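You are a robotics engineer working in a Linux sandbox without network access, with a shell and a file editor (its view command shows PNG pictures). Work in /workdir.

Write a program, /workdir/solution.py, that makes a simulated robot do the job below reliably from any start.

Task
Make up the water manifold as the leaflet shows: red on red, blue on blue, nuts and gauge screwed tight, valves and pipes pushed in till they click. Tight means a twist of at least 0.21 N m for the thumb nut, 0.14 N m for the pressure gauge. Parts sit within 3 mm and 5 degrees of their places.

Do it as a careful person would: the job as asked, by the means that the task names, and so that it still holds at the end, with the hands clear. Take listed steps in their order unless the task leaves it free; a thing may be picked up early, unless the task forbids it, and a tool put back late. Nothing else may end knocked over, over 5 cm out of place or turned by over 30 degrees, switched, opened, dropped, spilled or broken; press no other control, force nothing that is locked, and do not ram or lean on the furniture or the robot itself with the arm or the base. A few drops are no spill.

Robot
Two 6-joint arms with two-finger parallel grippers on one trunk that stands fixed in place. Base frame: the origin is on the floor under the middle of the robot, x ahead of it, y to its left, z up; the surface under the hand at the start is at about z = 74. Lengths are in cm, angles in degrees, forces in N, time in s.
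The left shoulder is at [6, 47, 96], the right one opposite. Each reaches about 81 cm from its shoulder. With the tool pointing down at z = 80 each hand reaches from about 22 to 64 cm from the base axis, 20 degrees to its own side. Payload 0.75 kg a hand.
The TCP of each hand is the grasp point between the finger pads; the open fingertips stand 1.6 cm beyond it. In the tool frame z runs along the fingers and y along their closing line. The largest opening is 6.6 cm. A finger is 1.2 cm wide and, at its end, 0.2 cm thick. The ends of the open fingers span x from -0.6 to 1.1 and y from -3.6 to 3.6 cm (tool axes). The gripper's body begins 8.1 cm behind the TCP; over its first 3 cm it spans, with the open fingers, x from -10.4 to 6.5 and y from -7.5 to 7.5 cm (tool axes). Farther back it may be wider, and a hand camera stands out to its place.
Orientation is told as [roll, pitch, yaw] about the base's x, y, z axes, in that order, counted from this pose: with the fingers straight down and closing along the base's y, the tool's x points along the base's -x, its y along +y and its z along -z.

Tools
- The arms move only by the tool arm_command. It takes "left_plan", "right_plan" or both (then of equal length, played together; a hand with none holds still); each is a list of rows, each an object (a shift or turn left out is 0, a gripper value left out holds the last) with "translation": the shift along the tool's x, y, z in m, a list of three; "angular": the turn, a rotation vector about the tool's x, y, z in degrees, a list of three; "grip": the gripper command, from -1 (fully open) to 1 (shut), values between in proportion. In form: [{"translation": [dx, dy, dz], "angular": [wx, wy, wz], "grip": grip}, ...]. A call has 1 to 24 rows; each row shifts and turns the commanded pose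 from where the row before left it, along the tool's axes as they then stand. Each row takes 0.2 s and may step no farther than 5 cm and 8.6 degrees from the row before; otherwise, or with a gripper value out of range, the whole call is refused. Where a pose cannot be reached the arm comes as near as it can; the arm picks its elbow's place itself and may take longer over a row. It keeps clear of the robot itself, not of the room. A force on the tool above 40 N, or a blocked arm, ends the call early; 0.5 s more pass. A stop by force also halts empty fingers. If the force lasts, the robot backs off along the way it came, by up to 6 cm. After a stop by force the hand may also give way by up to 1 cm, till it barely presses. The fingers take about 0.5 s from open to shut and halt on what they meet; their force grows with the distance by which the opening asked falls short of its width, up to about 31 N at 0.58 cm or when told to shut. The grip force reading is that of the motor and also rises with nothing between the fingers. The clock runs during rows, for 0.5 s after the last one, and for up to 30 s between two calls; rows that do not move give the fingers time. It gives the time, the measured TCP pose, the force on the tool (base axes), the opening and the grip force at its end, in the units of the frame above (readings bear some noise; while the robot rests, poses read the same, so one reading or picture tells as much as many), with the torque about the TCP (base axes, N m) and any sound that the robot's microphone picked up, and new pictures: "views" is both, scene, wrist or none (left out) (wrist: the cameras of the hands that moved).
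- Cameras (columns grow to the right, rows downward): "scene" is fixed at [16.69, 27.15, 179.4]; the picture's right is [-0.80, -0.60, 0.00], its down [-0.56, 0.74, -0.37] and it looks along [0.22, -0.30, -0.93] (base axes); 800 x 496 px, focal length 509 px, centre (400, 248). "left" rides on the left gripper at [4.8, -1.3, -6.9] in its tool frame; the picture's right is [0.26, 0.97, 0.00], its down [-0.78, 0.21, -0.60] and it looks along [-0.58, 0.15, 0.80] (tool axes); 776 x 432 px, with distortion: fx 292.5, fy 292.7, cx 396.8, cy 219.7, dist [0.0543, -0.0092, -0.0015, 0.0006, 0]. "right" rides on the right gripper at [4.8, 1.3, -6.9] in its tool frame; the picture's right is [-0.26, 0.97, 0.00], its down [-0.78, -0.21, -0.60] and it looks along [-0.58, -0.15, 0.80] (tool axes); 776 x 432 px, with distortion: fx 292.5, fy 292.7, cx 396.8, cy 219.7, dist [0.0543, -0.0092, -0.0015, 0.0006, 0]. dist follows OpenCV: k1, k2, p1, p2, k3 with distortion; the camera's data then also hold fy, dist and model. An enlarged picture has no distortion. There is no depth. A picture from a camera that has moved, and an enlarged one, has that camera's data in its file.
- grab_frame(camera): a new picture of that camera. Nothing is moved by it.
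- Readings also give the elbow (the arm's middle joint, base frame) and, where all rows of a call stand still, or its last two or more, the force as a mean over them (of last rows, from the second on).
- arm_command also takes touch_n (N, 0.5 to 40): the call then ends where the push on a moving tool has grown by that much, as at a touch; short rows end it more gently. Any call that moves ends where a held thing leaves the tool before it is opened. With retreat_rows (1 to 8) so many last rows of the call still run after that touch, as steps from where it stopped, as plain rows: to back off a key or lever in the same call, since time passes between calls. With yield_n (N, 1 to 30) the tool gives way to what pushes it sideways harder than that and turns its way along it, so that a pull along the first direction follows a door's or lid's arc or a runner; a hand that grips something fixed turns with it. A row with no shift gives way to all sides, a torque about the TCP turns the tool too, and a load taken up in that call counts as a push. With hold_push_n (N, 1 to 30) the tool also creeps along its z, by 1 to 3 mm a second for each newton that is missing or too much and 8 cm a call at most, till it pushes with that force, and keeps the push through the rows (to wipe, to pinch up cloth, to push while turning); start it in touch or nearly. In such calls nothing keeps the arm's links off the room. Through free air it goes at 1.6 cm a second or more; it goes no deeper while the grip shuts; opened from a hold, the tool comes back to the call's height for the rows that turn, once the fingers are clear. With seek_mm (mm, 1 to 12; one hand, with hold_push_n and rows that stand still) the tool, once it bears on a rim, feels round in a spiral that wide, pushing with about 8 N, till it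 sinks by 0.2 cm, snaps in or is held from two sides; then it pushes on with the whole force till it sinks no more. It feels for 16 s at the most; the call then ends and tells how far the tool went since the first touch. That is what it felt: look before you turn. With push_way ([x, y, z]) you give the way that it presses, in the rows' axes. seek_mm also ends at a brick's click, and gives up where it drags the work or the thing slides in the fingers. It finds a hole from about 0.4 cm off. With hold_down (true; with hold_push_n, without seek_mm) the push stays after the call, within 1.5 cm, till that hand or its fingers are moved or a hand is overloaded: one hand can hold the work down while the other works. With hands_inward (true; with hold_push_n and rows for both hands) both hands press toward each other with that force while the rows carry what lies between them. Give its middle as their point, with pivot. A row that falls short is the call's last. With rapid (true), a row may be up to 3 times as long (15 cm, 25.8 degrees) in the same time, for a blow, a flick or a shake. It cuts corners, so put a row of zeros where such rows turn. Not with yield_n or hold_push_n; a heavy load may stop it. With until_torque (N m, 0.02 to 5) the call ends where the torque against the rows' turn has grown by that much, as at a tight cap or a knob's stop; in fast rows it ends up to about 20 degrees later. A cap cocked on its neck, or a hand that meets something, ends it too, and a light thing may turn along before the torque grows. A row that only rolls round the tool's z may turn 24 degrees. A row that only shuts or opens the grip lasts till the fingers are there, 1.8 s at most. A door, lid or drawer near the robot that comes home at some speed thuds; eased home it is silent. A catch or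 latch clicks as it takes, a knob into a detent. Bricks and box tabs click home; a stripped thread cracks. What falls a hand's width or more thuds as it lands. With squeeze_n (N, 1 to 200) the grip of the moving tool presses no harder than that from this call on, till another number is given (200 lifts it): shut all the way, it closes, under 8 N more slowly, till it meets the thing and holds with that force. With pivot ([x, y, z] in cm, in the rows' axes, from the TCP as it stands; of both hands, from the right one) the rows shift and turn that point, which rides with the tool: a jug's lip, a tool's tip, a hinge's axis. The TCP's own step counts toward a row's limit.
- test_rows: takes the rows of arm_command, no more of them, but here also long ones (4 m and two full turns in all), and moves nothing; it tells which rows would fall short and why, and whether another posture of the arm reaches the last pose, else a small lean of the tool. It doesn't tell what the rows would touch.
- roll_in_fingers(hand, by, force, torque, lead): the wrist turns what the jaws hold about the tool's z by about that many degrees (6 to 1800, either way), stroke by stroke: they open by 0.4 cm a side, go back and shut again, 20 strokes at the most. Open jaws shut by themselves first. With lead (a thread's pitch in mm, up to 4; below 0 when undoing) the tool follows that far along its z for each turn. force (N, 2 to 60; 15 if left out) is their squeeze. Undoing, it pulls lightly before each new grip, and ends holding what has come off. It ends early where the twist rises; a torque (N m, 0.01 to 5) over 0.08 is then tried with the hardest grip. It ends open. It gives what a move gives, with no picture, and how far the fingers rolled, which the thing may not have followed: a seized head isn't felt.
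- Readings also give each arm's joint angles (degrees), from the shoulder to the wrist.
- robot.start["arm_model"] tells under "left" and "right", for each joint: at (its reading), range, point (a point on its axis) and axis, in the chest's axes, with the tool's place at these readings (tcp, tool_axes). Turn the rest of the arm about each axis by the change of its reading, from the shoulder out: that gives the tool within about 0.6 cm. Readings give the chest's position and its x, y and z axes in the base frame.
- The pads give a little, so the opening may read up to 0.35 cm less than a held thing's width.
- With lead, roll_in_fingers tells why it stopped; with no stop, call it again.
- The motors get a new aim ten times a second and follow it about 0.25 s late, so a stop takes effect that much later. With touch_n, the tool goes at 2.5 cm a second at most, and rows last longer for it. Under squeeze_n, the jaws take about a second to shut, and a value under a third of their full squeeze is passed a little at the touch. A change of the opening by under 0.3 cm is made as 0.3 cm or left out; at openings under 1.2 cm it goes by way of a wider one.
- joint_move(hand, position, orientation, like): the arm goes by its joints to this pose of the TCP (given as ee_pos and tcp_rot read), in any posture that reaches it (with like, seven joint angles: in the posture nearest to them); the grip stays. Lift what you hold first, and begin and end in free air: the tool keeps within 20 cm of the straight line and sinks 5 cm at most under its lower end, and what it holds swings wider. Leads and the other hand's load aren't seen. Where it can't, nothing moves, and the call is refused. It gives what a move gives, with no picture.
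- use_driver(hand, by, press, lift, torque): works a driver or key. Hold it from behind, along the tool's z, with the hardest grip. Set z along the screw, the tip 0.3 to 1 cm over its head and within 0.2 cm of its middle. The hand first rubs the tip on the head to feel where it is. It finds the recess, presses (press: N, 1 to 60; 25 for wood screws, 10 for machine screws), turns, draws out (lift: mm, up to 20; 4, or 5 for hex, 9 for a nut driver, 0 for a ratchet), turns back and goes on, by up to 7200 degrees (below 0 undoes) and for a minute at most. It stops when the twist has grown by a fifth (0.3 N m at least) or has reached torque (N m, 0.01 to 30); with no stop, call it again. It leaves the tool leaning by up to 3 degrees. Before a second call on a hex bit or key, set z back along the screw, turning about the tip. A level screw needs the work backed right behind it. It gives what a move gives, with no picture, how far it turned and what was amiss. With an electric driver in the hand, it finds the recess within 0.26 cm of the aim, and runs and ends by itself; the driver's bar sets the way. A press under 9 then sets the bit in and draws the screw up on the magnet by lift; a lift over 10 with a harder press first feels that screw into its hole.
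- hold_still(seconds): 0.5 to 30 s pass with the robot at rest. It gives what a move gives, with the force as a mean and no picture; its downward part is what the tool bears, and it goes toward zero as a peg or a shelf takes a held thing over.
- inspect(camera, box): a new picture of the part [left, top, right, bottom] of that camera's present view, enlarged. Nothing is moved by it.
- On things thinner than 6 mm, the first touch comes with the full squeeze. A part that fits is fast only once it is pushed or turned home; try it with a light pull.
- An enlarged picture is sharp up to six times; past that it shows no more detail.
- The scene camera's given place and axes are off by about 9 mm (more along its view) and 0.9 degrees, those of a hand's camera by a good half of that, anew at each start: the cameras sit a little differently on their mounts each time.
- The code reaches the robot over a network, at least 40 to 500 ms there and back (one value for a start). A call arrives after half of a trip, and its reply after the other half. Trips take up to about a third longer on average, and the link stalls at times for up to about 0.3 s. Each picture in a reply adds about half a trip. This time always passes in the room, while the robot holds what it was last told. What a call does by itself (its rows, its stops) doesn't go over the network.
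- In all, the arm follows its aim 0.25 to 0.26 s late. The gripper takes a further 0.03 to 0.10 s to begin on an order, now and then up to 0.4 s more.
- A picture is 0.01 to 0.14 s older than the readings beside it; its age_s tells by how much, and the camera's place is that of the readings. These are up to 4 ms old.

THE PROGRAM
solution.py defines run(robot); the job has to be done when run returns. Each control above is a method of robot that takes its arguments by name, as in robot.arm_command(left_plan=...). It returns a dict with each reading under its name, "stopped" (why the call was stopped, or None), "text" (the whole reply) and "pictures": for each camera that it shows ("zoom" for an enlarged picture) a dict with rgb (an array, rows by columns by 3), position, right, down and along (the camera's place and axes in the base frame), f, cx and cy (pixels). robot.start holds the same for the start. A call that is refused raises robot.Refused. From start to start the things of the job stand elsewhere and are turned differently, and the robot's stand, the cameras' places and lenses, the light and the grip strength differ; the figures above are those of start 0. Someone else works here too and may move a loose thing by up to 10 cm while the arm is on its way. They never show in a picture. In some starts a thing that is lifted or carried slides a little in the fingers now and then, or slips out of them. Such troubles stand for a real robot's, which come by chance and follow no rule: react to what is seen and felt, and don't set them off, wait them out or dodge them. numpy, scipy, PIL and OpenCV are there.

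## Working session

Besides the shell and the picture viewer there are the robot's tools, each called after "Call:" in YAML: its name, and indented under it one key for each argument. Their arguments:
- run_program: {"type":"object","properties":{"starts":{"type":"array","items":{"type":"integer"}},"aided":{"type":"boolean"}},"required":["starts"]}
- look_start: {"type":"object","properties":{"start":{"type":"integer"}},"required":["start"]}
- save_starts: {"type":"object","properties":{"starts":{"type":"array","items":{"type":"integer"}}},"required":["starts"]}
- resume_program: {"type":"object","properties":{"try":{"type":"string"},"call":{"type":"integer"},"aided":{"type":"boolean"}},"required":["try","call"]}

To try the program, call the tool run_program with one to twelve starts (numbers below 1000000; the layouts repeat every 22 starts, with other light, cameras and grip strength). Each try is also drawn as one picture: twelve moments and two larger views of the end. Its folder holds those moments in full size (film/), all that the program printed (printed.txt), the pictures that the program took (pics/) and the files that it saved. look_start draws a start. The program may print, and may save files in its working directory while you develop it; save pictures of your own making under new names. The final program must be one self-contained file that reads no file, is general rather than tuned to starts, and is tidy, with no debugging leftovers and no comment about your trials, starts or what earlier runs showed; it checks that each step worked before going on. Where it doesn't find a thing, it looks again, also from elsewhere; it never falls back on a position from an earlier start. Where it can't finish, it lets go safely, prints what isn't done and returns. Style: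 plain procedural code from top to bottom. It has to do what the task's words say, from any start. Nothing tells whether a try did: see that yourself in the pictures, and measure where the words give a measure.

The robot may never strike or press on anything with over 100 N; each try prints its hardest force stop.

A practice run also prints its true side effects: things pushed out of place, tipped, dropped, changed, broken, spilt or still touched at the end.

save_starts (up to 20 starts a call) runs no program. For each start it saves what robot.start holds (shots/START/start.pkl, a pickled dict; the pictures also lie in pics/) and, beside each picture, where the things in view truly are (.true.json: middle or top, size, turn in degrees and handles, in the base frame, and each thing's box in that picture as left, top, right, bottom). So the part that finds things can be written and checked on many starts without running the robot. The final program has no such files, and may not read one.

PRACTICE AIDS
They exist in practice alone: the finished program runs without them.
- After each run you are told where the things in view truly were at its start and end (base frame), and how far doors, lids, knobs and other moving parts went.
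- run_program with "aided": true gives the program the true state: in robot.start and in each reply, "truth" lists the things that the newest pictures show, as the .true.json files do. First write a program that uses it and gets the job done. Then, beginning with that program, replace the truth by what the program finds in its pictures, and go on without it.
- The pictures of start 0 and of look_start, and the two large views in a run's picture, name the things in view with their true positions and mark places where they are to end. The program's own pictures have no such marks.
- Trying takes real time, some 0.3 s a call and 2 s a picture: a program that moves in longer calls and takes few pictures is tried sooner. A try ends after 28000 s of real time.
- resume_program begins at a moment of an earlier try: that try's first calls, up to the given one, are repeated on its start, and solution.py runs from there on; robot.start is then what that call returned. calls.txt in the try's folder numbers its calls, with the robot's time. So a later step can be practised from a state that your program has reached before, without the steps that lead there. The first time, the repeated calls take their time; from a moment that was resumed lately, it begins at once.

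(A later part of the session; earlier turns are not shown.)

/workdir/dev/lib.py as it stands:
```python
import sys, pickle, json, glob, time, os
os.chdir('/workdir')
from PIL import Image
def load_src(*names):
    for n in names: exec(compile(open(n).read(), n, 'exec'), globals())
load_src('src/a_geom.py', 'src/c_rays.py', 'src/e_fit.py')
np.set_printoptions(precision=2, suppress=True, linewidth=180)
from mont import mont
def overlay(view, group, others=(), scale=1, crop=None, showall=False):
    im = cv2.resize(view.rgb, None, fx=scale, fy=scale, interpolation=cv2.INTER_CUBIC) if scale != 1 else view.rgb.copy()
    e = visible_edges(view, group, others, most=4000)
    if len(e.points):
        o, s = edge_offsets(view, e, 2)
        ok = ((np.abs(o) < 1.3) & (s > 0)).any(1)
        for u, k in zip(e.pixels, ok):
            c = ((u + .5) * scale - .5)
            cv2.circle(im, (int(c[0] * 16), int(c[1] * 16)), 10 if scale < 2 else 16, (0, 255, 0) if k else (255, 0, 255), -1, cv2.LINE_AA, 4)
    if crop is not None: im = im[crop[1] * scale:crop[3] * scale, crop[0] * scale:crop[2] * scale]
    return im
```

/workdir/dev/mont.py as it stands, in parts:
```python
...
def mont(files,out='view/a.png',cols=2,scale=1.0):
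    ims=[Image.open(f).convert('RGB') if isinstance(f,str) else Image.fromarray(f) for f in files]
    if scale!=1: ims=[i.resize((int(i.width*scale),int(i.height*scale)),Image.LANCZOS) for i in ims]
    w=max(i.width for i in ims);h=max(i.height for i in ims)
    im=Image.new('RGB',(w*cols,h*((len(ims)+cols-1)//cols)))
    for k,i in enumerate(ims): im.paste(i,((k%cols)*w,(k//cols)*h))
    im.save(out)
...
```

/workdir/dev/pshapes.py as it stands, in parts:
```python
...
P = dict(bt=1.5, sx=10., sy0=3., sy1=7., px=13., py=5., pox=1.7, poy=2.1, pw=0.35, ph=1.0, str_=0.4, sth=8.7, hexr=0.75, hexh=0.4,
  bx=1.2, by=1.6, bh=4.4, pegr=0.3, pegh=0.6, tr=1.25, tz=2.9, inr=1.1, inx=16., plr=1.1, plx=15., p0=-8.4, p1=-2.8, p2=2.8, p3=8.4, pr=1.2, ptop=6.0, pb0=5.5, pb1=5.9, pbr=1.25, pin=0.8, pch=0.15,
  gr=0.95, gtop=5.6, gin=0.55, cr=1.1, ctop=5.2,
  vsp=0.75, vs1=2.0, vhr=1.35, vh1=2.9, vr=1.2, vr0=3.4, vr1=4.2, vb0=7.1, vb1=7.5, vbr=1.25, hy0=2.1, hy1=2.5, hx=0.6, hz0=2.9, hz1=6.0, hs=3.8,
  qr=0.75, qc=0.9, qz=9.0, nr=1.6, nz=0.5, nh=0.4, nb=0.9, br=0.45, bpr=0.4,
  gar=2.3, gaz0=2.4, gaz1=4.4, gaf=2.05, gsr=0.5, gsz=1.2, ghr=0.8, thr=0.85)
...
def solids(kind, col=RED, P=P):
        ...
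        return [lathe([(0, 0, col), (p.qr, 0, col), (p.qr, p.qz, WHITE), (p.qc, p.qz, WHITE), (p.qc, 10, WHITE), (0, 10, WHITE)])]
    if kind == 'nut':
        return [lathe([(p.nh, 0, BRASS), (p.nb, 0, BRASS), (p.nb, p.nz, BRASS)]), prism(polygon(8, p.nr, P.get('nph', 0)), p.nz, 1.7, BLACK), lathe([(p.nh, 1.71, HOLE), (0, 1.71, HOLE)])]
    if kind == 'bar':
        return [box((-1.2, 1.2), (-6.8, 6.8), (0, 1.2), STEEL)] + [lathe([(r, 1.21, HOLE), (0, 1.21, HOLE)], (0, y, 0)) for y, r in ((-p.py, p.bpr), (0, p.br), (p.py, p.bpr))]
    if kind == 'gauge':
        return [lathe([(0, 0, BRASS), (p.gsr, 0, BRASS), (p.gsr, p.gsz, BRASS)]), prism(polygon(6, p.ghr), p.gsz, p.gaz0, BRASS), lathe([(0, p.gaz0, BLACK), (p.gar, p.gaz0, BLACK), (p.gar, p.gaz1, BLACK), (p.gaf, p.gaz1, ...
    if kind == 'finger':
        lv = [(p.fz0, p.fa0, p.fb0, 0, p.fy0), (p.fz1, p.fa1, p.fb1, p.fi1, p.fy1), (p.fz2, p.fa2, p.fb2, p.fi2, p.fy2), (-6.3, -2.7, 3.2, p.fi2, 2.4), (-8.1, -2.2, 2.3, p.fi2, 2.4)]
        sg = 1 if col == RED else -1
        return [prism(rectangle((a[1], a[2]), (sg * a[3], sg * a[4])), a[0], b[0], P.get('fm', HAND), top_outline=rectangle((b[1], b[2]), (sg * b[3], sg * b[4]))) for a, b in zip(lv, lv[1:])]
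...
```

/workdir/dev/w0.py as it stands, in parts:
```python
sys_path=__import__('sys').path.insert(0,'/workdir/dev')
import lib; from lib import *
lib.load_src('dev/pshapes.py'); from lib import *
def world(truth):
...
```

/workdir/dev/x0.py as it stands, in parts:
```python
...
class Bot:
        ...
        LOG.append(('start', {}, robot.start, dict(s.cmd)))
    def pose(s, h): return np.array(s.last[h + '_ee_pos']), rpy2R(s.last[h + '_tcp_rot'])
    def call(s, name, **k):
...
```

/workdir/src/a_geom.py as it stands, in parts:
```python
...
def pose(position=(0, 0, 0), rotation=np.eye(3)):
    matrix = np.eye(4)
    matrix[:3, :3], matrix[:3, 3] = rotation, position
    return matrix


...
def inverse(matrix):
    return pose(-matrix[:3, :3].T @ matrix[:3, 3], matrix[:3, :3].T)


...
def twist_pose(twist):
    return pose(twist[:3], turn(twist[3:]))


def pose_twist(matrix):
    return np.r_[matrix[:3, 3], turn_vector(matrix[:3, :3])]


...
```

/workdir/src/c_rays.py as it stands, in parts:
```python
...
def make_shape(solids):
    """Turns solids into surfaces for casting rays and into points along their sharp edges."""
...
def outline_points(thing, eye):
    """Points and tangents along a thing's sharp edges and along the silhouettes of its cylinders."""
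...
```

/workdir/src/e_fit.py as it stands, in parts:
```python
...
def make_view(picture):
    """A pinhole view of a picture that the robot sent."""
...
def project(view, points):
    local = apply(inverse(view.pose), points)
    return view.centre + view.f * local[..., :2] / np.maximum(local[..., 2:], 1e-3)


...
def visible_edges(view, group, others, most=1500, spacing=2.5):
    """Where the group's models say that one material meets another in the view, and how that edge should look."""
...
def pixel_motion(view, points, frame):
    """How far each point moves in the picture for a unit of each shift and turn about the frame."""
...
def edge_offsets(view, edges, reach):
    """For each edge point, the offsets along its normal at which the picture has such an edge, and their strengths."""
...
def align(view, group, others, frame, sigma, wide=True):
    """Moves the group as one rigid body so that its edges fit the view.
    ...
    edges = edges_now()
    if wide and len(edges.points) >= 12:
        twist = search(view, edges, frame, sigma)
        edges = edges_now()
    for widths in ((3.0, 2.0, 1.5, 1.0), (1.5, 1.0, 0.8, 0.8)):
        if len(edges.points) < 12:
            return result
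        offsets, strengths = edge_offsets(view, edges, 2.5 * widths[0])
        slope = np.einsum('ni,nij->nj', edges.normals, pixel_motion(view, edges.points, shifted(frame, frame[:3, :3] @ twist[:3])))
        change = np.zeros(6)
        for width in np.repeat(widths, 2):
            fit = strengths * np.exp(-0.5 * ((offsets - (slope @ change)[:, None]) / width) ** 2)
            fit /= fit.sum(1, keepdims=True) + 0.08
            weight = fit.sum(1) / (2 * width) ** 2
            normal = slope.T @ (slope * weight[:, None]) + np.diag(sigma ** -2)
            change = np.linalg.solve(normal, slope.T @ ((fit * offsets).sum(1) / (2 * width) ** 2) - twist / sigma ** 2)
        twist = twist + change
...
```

View /workdir/view/a.png

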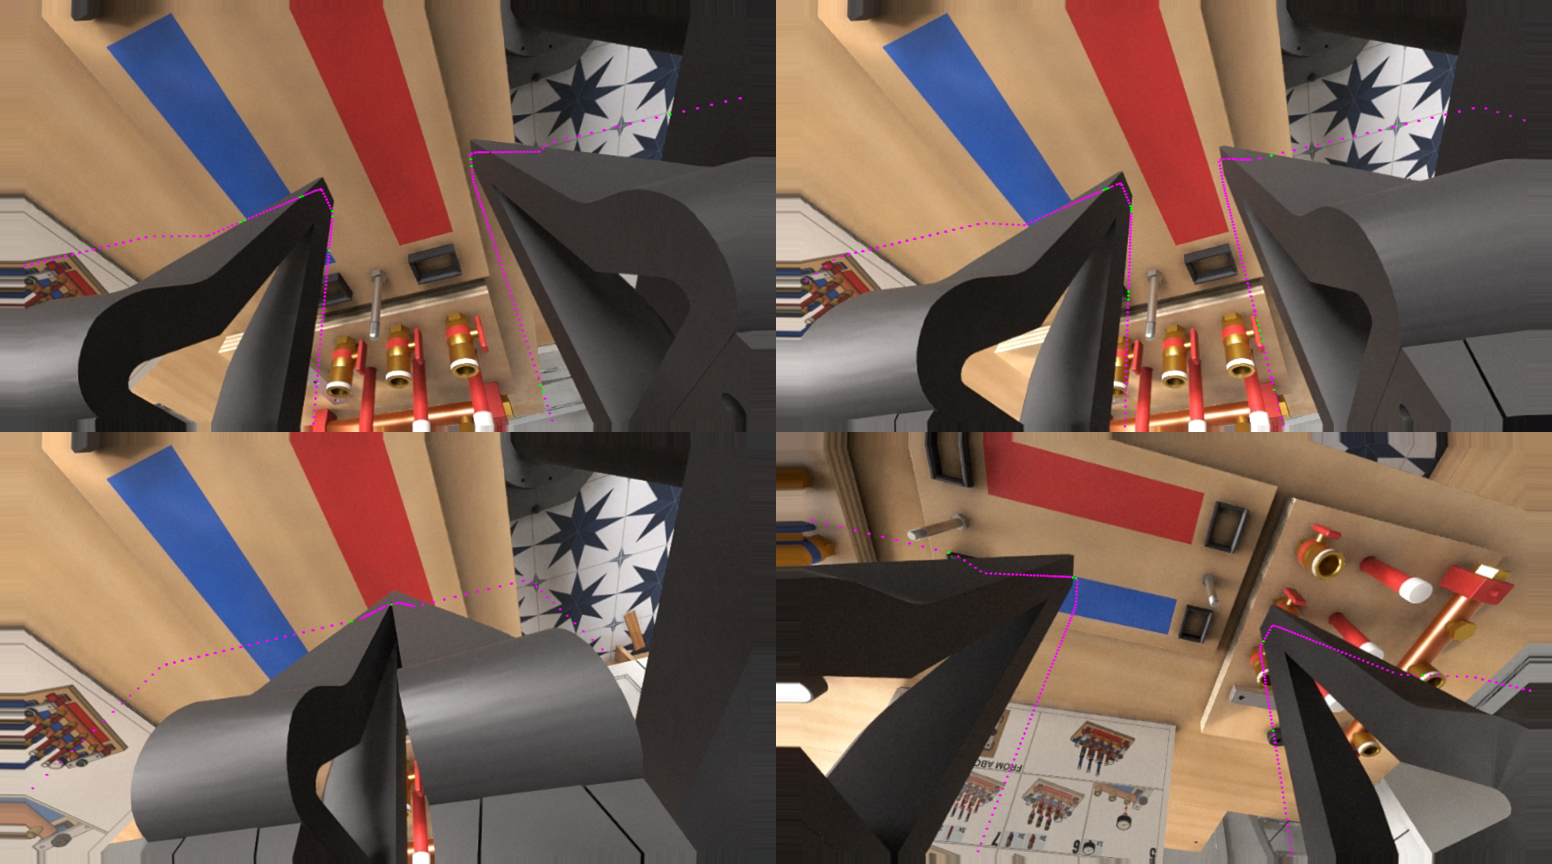

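```bash
cd /workdir; cat > dev/ba.py <<'EOF'
__import__('sys').path.insert(0,'/workdir/dev')
from w0 import *
R0=np.diag([-1.,1,-1])
def rpy2R(r): return Rotation.from_euler('xyz', r, degrees=True).as_matrix() @ R0
def toolpose(r,h): return pose(r[h+'_ee_pos'],rpy2R(r[h+'_tcp_rot']))
def bundle(shots, keys, iters=((8,3),(5,2),(3,1.2),(2,.8),(2,.8)), psig=0.3, verbose=True):
    """shots: Records(view, group, others, cam=Record(frame(), sigma, twist)); things have .kind .col .pose .sigma(optional) .twist"""
    P0=dict(P)
    blocks=[]
    for s in shots:
        for o in [s.cam]+[getattr(t,'rigid',t) for t in s.group]:
            if getattr(o,'sigma',None) is not None and not any(o is b for b in blocks):
                blocks.append(o); o.twist=getattr(o,'twist',np.zeros(6))
    for i,b in enumerate(blocks): b.at=len(keys)+6*i
    n=len(keys)+6*len(blocks)
    for reach,width in iters:
        kinds={(t.kind,t.col) for s in shots for t in s.group}
        sh={k:make_shape(solids(*k)) for k in kinds}
        dsh={}
        for j,key in enumerate(keys):
            Q=dict(P); Q[key]=Q.get(key,0)+1e-3
            for k in kinds:
                if repr(solids(*k,Q))!=repr(solids(*k,P)): dsh[j,k]=make_shape(solids(*k,Q))
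        rows=[]
        for s in shots:
            for t in s.group: t.shape=sh[t.kind,t.col]
            v=s.view; e=visible_edges(v,s.group,s.others,most=2500); eye=v.pose[:3,3]
            if len(e.points)<10: continue
            o,st=edge_offsets(v,e,reach*getattr(s,'k',1)//1)
            J=np.zeros((len(e.points),n)); base=0
            for ti,t in enumerate(s.group):
                pts=outline_points(t,eye)[0]; m=np.flatnonzero(e.owner==ti); idx=e.index[m]-base; base+=len(pts)
                if not len(m): continue
                for j in range(len(keys)):
                    if (j,(t.kind,t.col)) in dsh:
                        p2=outline_points(Record(shape=dsh[j,(t.kind,t.col)],pose=t.pose),eye)[0]
                        if len(p2)==len(pts): J[m,j]=((project(v,p2[idx])-e.pixels[m])*e.normals[m]).sum(1)/1e-3
                if getattr(t,'sigma',None) is not None: J[m,t.at:t.at+6]=np.einsum('ni,nij->nj',e.normals[m],pixel_motion(v,e.points[m],t.pose))
            if s.cam.sigma is not None: J[:,s.cam.at:s.cam.at+6]=-np.einsum('ni,nij->nj',e.normals,pixel_motion(v,e.points,v.pose))
            rows.append((J,o,st,s))
        sig=np.r_[[psig if not k.endswith('ph') or k=='ph' else 20 for k in keys],np.concatenate([np.maximum(b.sigma,1e-4) for b in blocks])]
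        cur=np.r_[[P.get(k,0)-P0.get(k,0) for k in keys],np.concatenate([b.twist for b in blocks])]
        ch=np.zeros(n)
        for it in range(8):
            A=np.diag(sig**-2.); g=-cur/sig**2
            for J,o,st,s in rows:
                fit=st*np.exp(-.5*((o-(J@ch)[:,None])/width)**2); fit/=fit.sum(1,keepdims=True)+.08
                A+=J.T@(J*fit.sum(1)[:,None])/(2*width)**2; g+=J.T@(fit*o).sum(1)/(2*width)**2
            ch=np.linalg.solve(A,g)
        for j,k in enumerate(keys): P[k]=P.get(k,0)+ch[j]
        for b in blocks: b.twist=b.twist+ch[b.at:b.at+6]; b.d=twist_pose(ch[b.at:b.at+6])
        for s in shots:
            if s.cam.sigma is not None: s.view.pose=s.view.pose@s.cam.d
        for b in blocks:
            if hasattr(b,'pose'): b.pose=b.pose@b.d
        shares=[((np.abs(o-(J@ch)[:,None])<1.3)&(st>0)).any(1).mean() for J,o,st,s in rows]
    sd=np.sqrt(np.diag(np.linalg.inv(A)))
    if verbose:
        print('shares',np.array(shares))
        print(', '.join(f'{k}={P[k]:.3f}'+('?' if sd[j]>0.03 else '') for j,k in enumerate(keys)))
    for s in shots:
        for t in s.group: t.shape=make_shape(solids(t.kind,t.col))
def save_P():
    json.dump({k:float(v) for k,v in P.items() if k!='fm'},open('dev/P.json','w'))
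if os.path.exists('dev/P.json'): P.update(json.load(open('dev/P.json')))
MOUNT={'left':pose((4.76,-1.26,-6.94),Rotation.from_matrix(np.array([[.259,-.777,-.574],[.966,.208,.154],[0,-.594,.804]])).as_matrix()),'right':pose((4.76,1.26,-6.94),Rotation.from_matrix(np.array([[-.259,-.777,-.574],[.966,-.208,-.154],[0,-.594,.804]])).as_matrix())}
EOF
cat > /tmp/t.py <<'EOF'
__import__('sys').path.insert(0,'/workdir/dev')
from ba import *
L=pickle.load(open('runs/007_start0/log.pkl','rb'))
L4=pickle.load(open('runs/004_start0/log.pkl','rb'))
for h in ('left','right'):
    M=[inverse(toolpose(x[2],h))@make_view(x[2]['pictures'][h]).pose for x in L4[1:] if x[0]=='arm_command' and h in x[2].get('pictures',{})]
    print(np.mean(M,0).round(4).tolist(),np.std(M,0)[:3,3])
# tips over starts
ims=[]
for s in range(20):
    st=pickle.load(open(f'shots/{s}/start.pkl','rb'))
    for h in ('left','right'):
        ims.append(make_view(st['pictures'][h]).rgb.astype(float))
a=np.median(ims[0::2],0).astype(np.uint8); b=np.median(ims[1::2],0).astype(np.uint8)
P['fm']=BLACK
P.update(fa0=-0.2,fb0=0.8,fz1=-2.6,fb1=1.75,fy1=1.5,fa1=-1.3,fz2=-4.4,fb2=2.9,fi1=.15,fi2=.2)
out=[]
for im,h in ((a,'left'),(b,'right')):
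    v=make_view(dict(st['pictures'][h],rgb=im,dist=None)); v.pose=MOUNT[h]
    G=[Record(shape=make_shape(solids('finger',c)),pose=pose((0,s*3.3,0))) for c,s in zip((RED,BLUE),(1,-1))]
    out.append(overlay(v,G))
mont(out)
EOF
python3 /tmp/t.py
```

```text
[[0.2562, -0.7754, -0.5771, 4.7617], [0.9666, 0.2048, 0.1539, -1.3774], [-0.0012, -0.5973, 0.802, -7.0341], [0.0, 0.0, 0.0, 1.0]] [0.02 0.01 0.01]
[[-0.2554, -0.7754, -0.5775, 4.7619], [0.9668, -0.2048, -0.1526, 1.2602], [0.0, -0.5974, 0.802, -6.9516], [0.0, 0.0, 0.0, 1.0]] [0.01 0.02 0.02]
```

View /workdir/view/a.png

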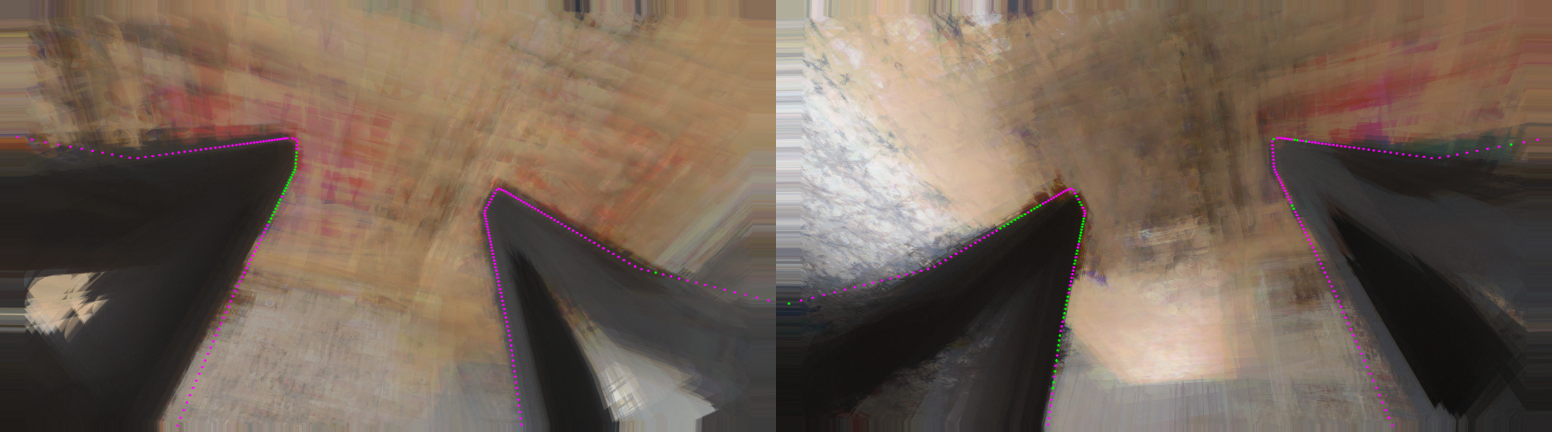

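```bash
cd /workdir; cat > /tmp/t.py <<'EOF'
__import__('sys').path.insert(0,'/workdir/dev')
from ba import *
P['fm']=BLACK
P.update(fa0=-0.2,fb0=0.8,fz1=-2.6,fb1=1.75,fy1=1.5,fa1=-1.3,fz2=-4.4,fb2=2.9,fi1=.15,fi2=.2)
L=pickle.load(open('runs/007_start0/log.pkl','rb'))
def fingers(w): return [Record(kind='finger',col=c,shape=make_shape(solids('finger',c)),pose=pose((0,s*w/2,0))) for c,s in zip((RED,BLUE),(1,-1))]
shots=[]
for s in range(20):
    st=pickle.load(open(f'shots/{s}/start.pkl','rb'))
    for h in ('left','right'):
        v=make_view(st['pictures'][h]); v.pose=MOUNT[h]; G=fingers(6.6)
        r=align(v,G,[],MOUNT[h],[.3,.3,.3,.35,.35,.35]); v.pose=inverse(r.move)@v.pose
        cam=Record(sigma=np.array([.3,.3,.3,.35,.35,.35]),twist=pose_twist(inverse(MOUNT[h])@v.pose))
        shots.append(Record(view=v,group=G,others=[],cam=cam))
        if s==0 and h=='right':
            for i in (12,13,14,15):
                u=make_view(L[i][2]['pictures'][h]); u.pose=v.pose
                shots.append(Record(view=u,group=fingers(L[i][2]['right_gripper_width']),others=[],cam=cam))
bundle(shots,['fa0','fb0','fy0','fa1','fb1','fy1','fz1','fi1','fb2','fy2','fi2','fa2'],iters=((14,6),(12,4),(8,3),(5,2),(3,1.2),(2,.8)))
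tw=np.array([s.cam.twist for s in shots]); print(tw.mean(0),tw.std(0))
save_P()
mont([overlay(shots[i].view,shots[i].group) for i in (0,3,5,11)])
EOF
python3 /tmp/t.py
```

```text
shares [0.61 0.66 0.43 0.37 0.35 0.34 0.67 0.64 0.76 0.73 0.63 0.7  0.72 0.71 0.68 0.72 0.56 0.55 0.71 0.65 0.61 0.79 0.6  0.67 0.62 0.56 0.58 0.62 0.68 0.68 0.57 0.74 0.61 0.7  0.63
 0.6  0.74 0.63 0.65 0.78 0.76 0.69 0.59 0.77]
fa0=-0.200?, fb0=0.800?, fy0=0.200?, fa1=-1.300?, fb1=1.750?, fy1=1.500?, fz1=-2.600?, fi1=0.150?, fb2=2.900?, fy2=2.300?, fi2=0.200?, fa2=-2.000?
[ 0.04  0.17  0.1   0.51 -0.07  0.04] [0.25 0.22 0.48 0.33 0.38 0.26]
```

View /workdir/view/a.png

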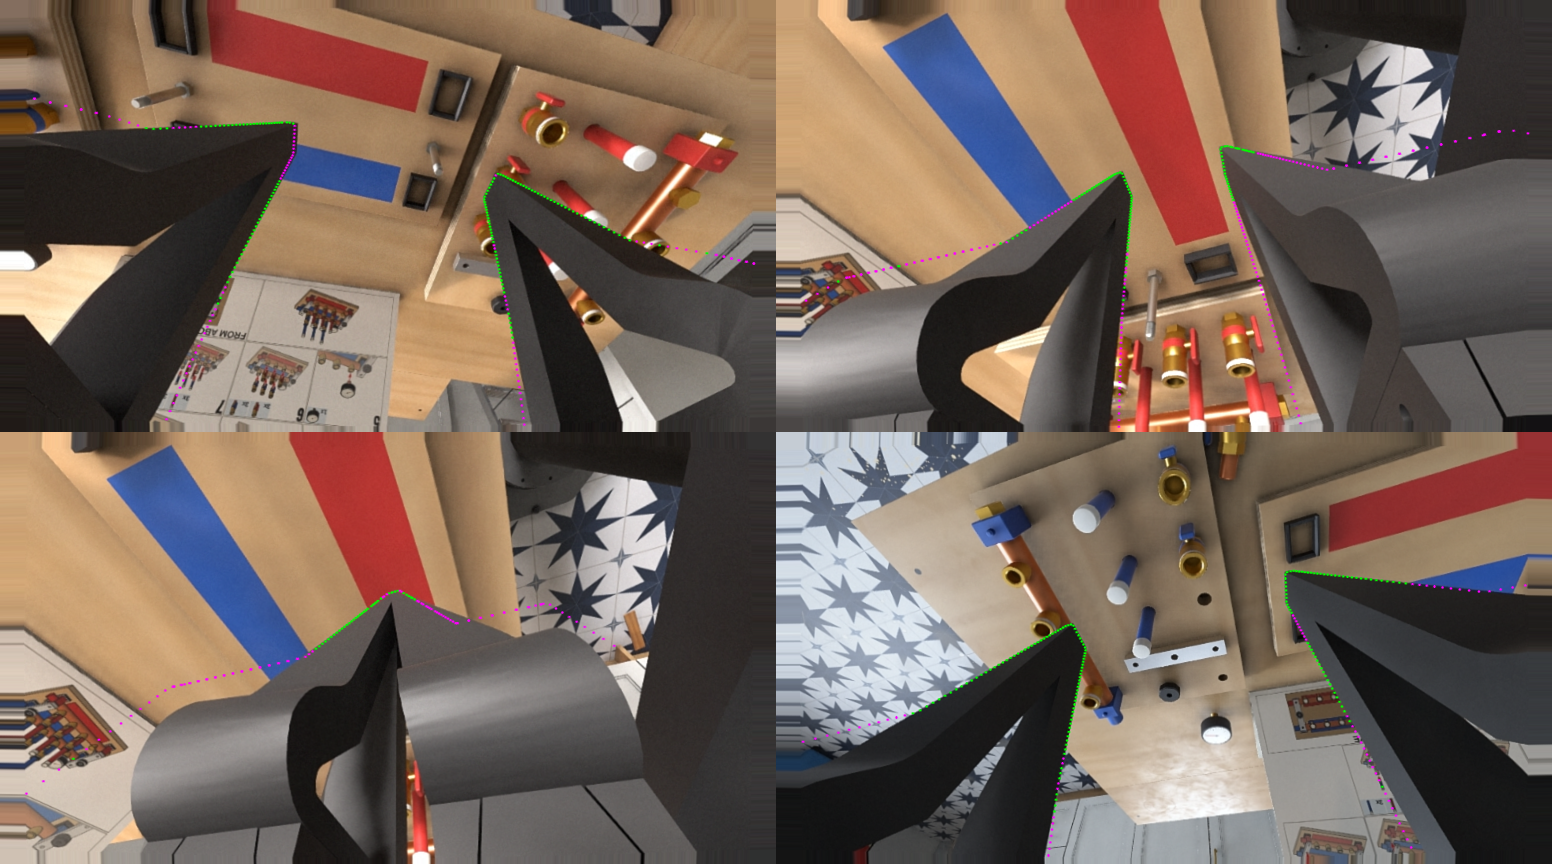

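```bash
cd /workdir; sed -i 's/if repr(solids(\*k,Q))!=repr(solids(\*k,P))/if pickle.dumps(solids(*k,Q))!=pickle.dumps(solids(*k,P))/' dev/ba.py; sed -i 's/fz2=-4.4,fb2=2.9/fz2=-4.4,fb2=2.4/; s/iters=((14,6),(12,4),(8,3),(5,2),(3,1.2),(2,.8))/iters=((14,6),(14,6),(12,4),(8,3),(5,2),(3,1.2),(2,.8))/' /tmp/t.py; python3 /tmp/t.py
```

```text
shares [0.86 0.94 0.72 0.74 0.64 0.38 0.83 0.91 0.91 0.83 0.79 0.83 0.84 0.84 0.9  0.88 0.83 0.55 0.82 0.86 0.81 0.88 0.87 0.74 0.93 0.74 0.86 0.79 0.81 0.86 0.72 0.86 0.8  0.86 0.73
 0.67 0.94 0.84 0.81 0.87 0.9  0.69 0.84 0.93]
fa0=-0.148, fb0=0.828, fy0=0.157, fa1=-1.609, fb1=1.668, fy1=1.500?, fz1=-2.438?, fi1=0.395, fb2=2.082, fy2=2.581?, fi2=0.614, fa2=-2.000?
[ 0.03  0.09 -0.03 -0.02  0.    0.03] [0.27 0.25 0.51 0.26 0.25 0.28]
```

View /workdir/view/a.png

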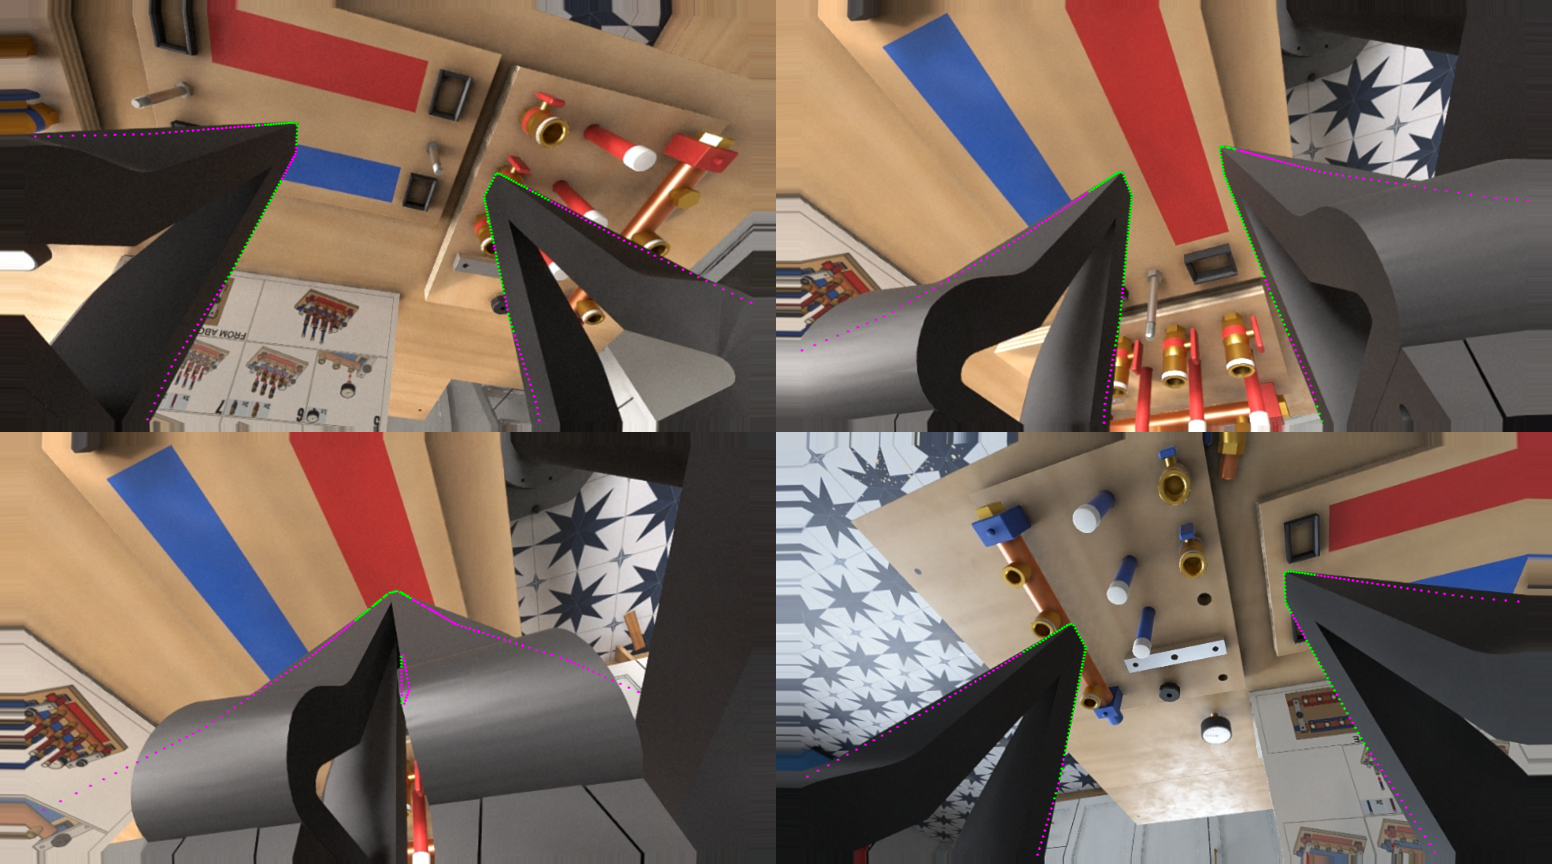

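```bash
cd /workdir; python3 - <<'EOF'
s=open('dev/pshapes.py').read()
s=s.replace("(p.fz2, p.fa2, p.fb2, p.fi2, p.fy2), (-6.3, -2.7, 3.2, p.fi2, 2.4), (-8.1, -2.2, 2.3, p.fi2, 2.4)]","(p.fz2, -2.1, p.fb2, 0.52, p.fy2), (p.fz3, -2.4, p.fb3, 0.6, p.fy3), (-5.9, -2.7, p.fb3, 0.7, p.fy3), (-6.5, -2.3, 2.5, 0.7, p.fy3), (-8.1, -2.3, 2.5, 0.7, p.fy3)]")
s+="P.update(fz3=-4.6, fb3=3.0, fy3=2.6)\n"
open('dev/pshapes.py','w').write(s)
s=open('/tmp/t.py').read()
s=s.replace("P.update(fa0=-0.2,fb0=0.8,fz1=-2.6,fb1=1.75,fy1=1.5,fa1=-1.3,fz2=-4.4,fb2=2.4,fi1=.15,fi2=.2)","P.update(fz1=-3.2,fb1=1.87,fy1=2.03,fa1=-1.88,fi1=.47,fz2=-3.8,fb2=2.63,fy2=2.33)")
s=s.replace("['fa0','fb0','fy0','fa1','fb1','fy1','fz1','fi1','fb2','fy2','fi2','fa2']","['fa0','fb0','fy0','fa1','fb1','fy1','fi1','fb2','fy2','fb3','fy3']")
s=s.replace("mont([overlay(shots[i].view,shots[i].group) for i in (0,3,5,11)])","mont([overlay(shots[i].view,shots[i].group) for i in (3,5)])")
open('/tmp/t.py','w').write(s)
EOF
python3 /tmp/t.py
```

```text
shares [0.78 0.86 0.66 0.66 0.6  0.39 0.81 0.87 0.84 0.77 0.76 0.82 0.77 0.82 0.79 0.55 0.75 0.5  0.8  0.83 0.71 0.82 0.8  0.72 0.87 0.69 0.8  0.79 0.76 0.83 0.66 0.78 0.76 0.78 0.7
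 0.88 0.89 0.78 0.71 0.82 0.84 0.79 0.79 0.91]
fa0=-0.160, fb0=0.815, fy0=0.154, fa1=-1.886, fb1=1.819, fy1=2.104, fi1=0.462, fb2=2.183, fy2=2.195?, fb3=2.973, fy3=2.594
[ 0.03  0.1  -0.02 -0.01  0.02  0.03] [0.28 0.27 0.49 0.26 0.26 0.29]
```

View /workdir/view/a.png

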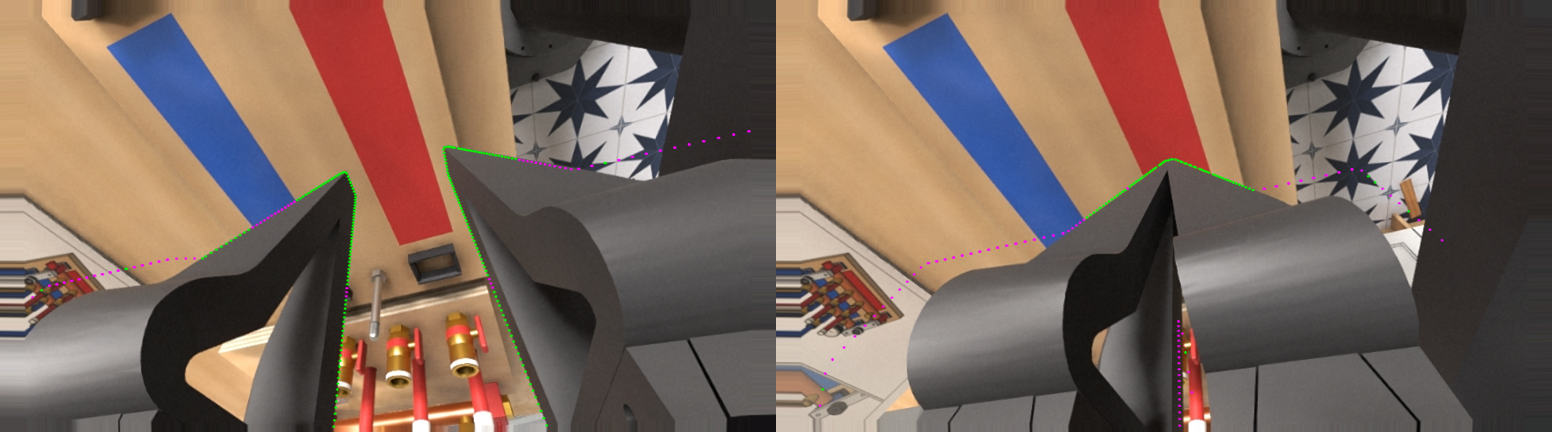

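```bash
cd /workdir && ls -la . src dev runs && wc -l src/* dev/*.py
```

```text
.:
total 52
drwxr-xr-x  9 agent agent 4096 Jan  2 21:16 .
drwxr-xr-x 22 root  root  4096 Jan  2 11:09 ..
drwxr-xr-x  2 agent agent 4096 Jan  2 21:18 dev
drwxr-xr-x  2 agent agent 4096 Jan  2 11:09 pics
drwxr-xr-x  9 agent agent 4096 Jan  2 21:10 runs
drwxr-xr-x 22 agent agent 4096 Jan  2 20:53 shots
-rw-r--r--  1 agent agent 4629 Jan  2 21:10 solution.py
drwxr-xr-x  2 agent agent 4096 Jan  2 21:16 src
drwxr-xr-x  3 agent agent 4096 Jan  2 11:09 start0
-rw-r--r--  1 agent agent 1096 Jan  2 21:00 tab.py
drwxr-xr-x  2 agent agent 4096 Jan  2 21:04 view

dev:
total 44
drwxr-xr-x 2 agent agent 4096 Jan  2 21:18 .
drwxr-xr-x 9 agent agent 4096 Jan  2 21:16 ..
-rw-r--r-- 1 agent agent 1281 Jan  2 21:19 P.json
-rw-r--r-- 1 agent agent 4100 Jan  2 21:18 ba.py
-rw-r--r-- 1 agent agent 1017 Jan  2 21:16 lib.py
-rw-r--r-- 1 agent agent  587 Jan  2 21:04 mont.py
-rw-r--r-- 1 agent agent 5019 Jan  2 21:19 pshapes.py
-rw-r--r-- 1 agent agent 1330 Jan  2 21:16 w0.py
-rw-r--r-- 1 agent agent 2411 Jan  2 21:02 x0.py

runs:
total 36
drwxr-xr-x 9 agent agent 4096 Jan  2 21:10 .
drwxr-xr-x 9 agent agent 4096 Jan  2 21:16 ..
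drwxr-xr-x 4 agent agent 4096 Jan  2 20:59 002_start0
drwxr-xr-x 4 agent agent 4096 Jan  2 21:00 003_start11
drwxr-xr-x 4 agent agent 4096 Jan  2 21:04 004_start0
drwxr-xr-x 4 agent agent 4096 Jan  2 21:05 005_start0
drwxr-xr-x 4 agent agent 4096 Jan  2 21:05 005_start22
drwxr-xr-x 4 agent agent 4096 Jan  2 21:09 006_start0
drwxr-xr-x 4 agent agent 4096 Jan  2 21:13 007_start0

src:
total 32
drwxr-xr-x 2 agent agent  4096 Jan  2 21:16 .
drwxr-xr-x 9 agent agent  4096 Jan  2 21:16 ..
-rw-r--r-- 1 agent agent  1956 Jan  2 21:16 a_geom.py
-rw-r--r-- 1 agent agent  6295 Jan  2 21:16 c_rays.py
-rw-r--r-- 1 agent agent 10863 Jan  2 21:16 e_fit.py
   77 src/a_geom.py
  121 src/c_rays.py
  197 src/e_fit.py
   66 dev/ba.py
   19 dev/lib.py
   11 dev/mont.py
   48 dev/pshapes.py
   27 dev/w0.py
   48 dev/x0.py
  614 total
```

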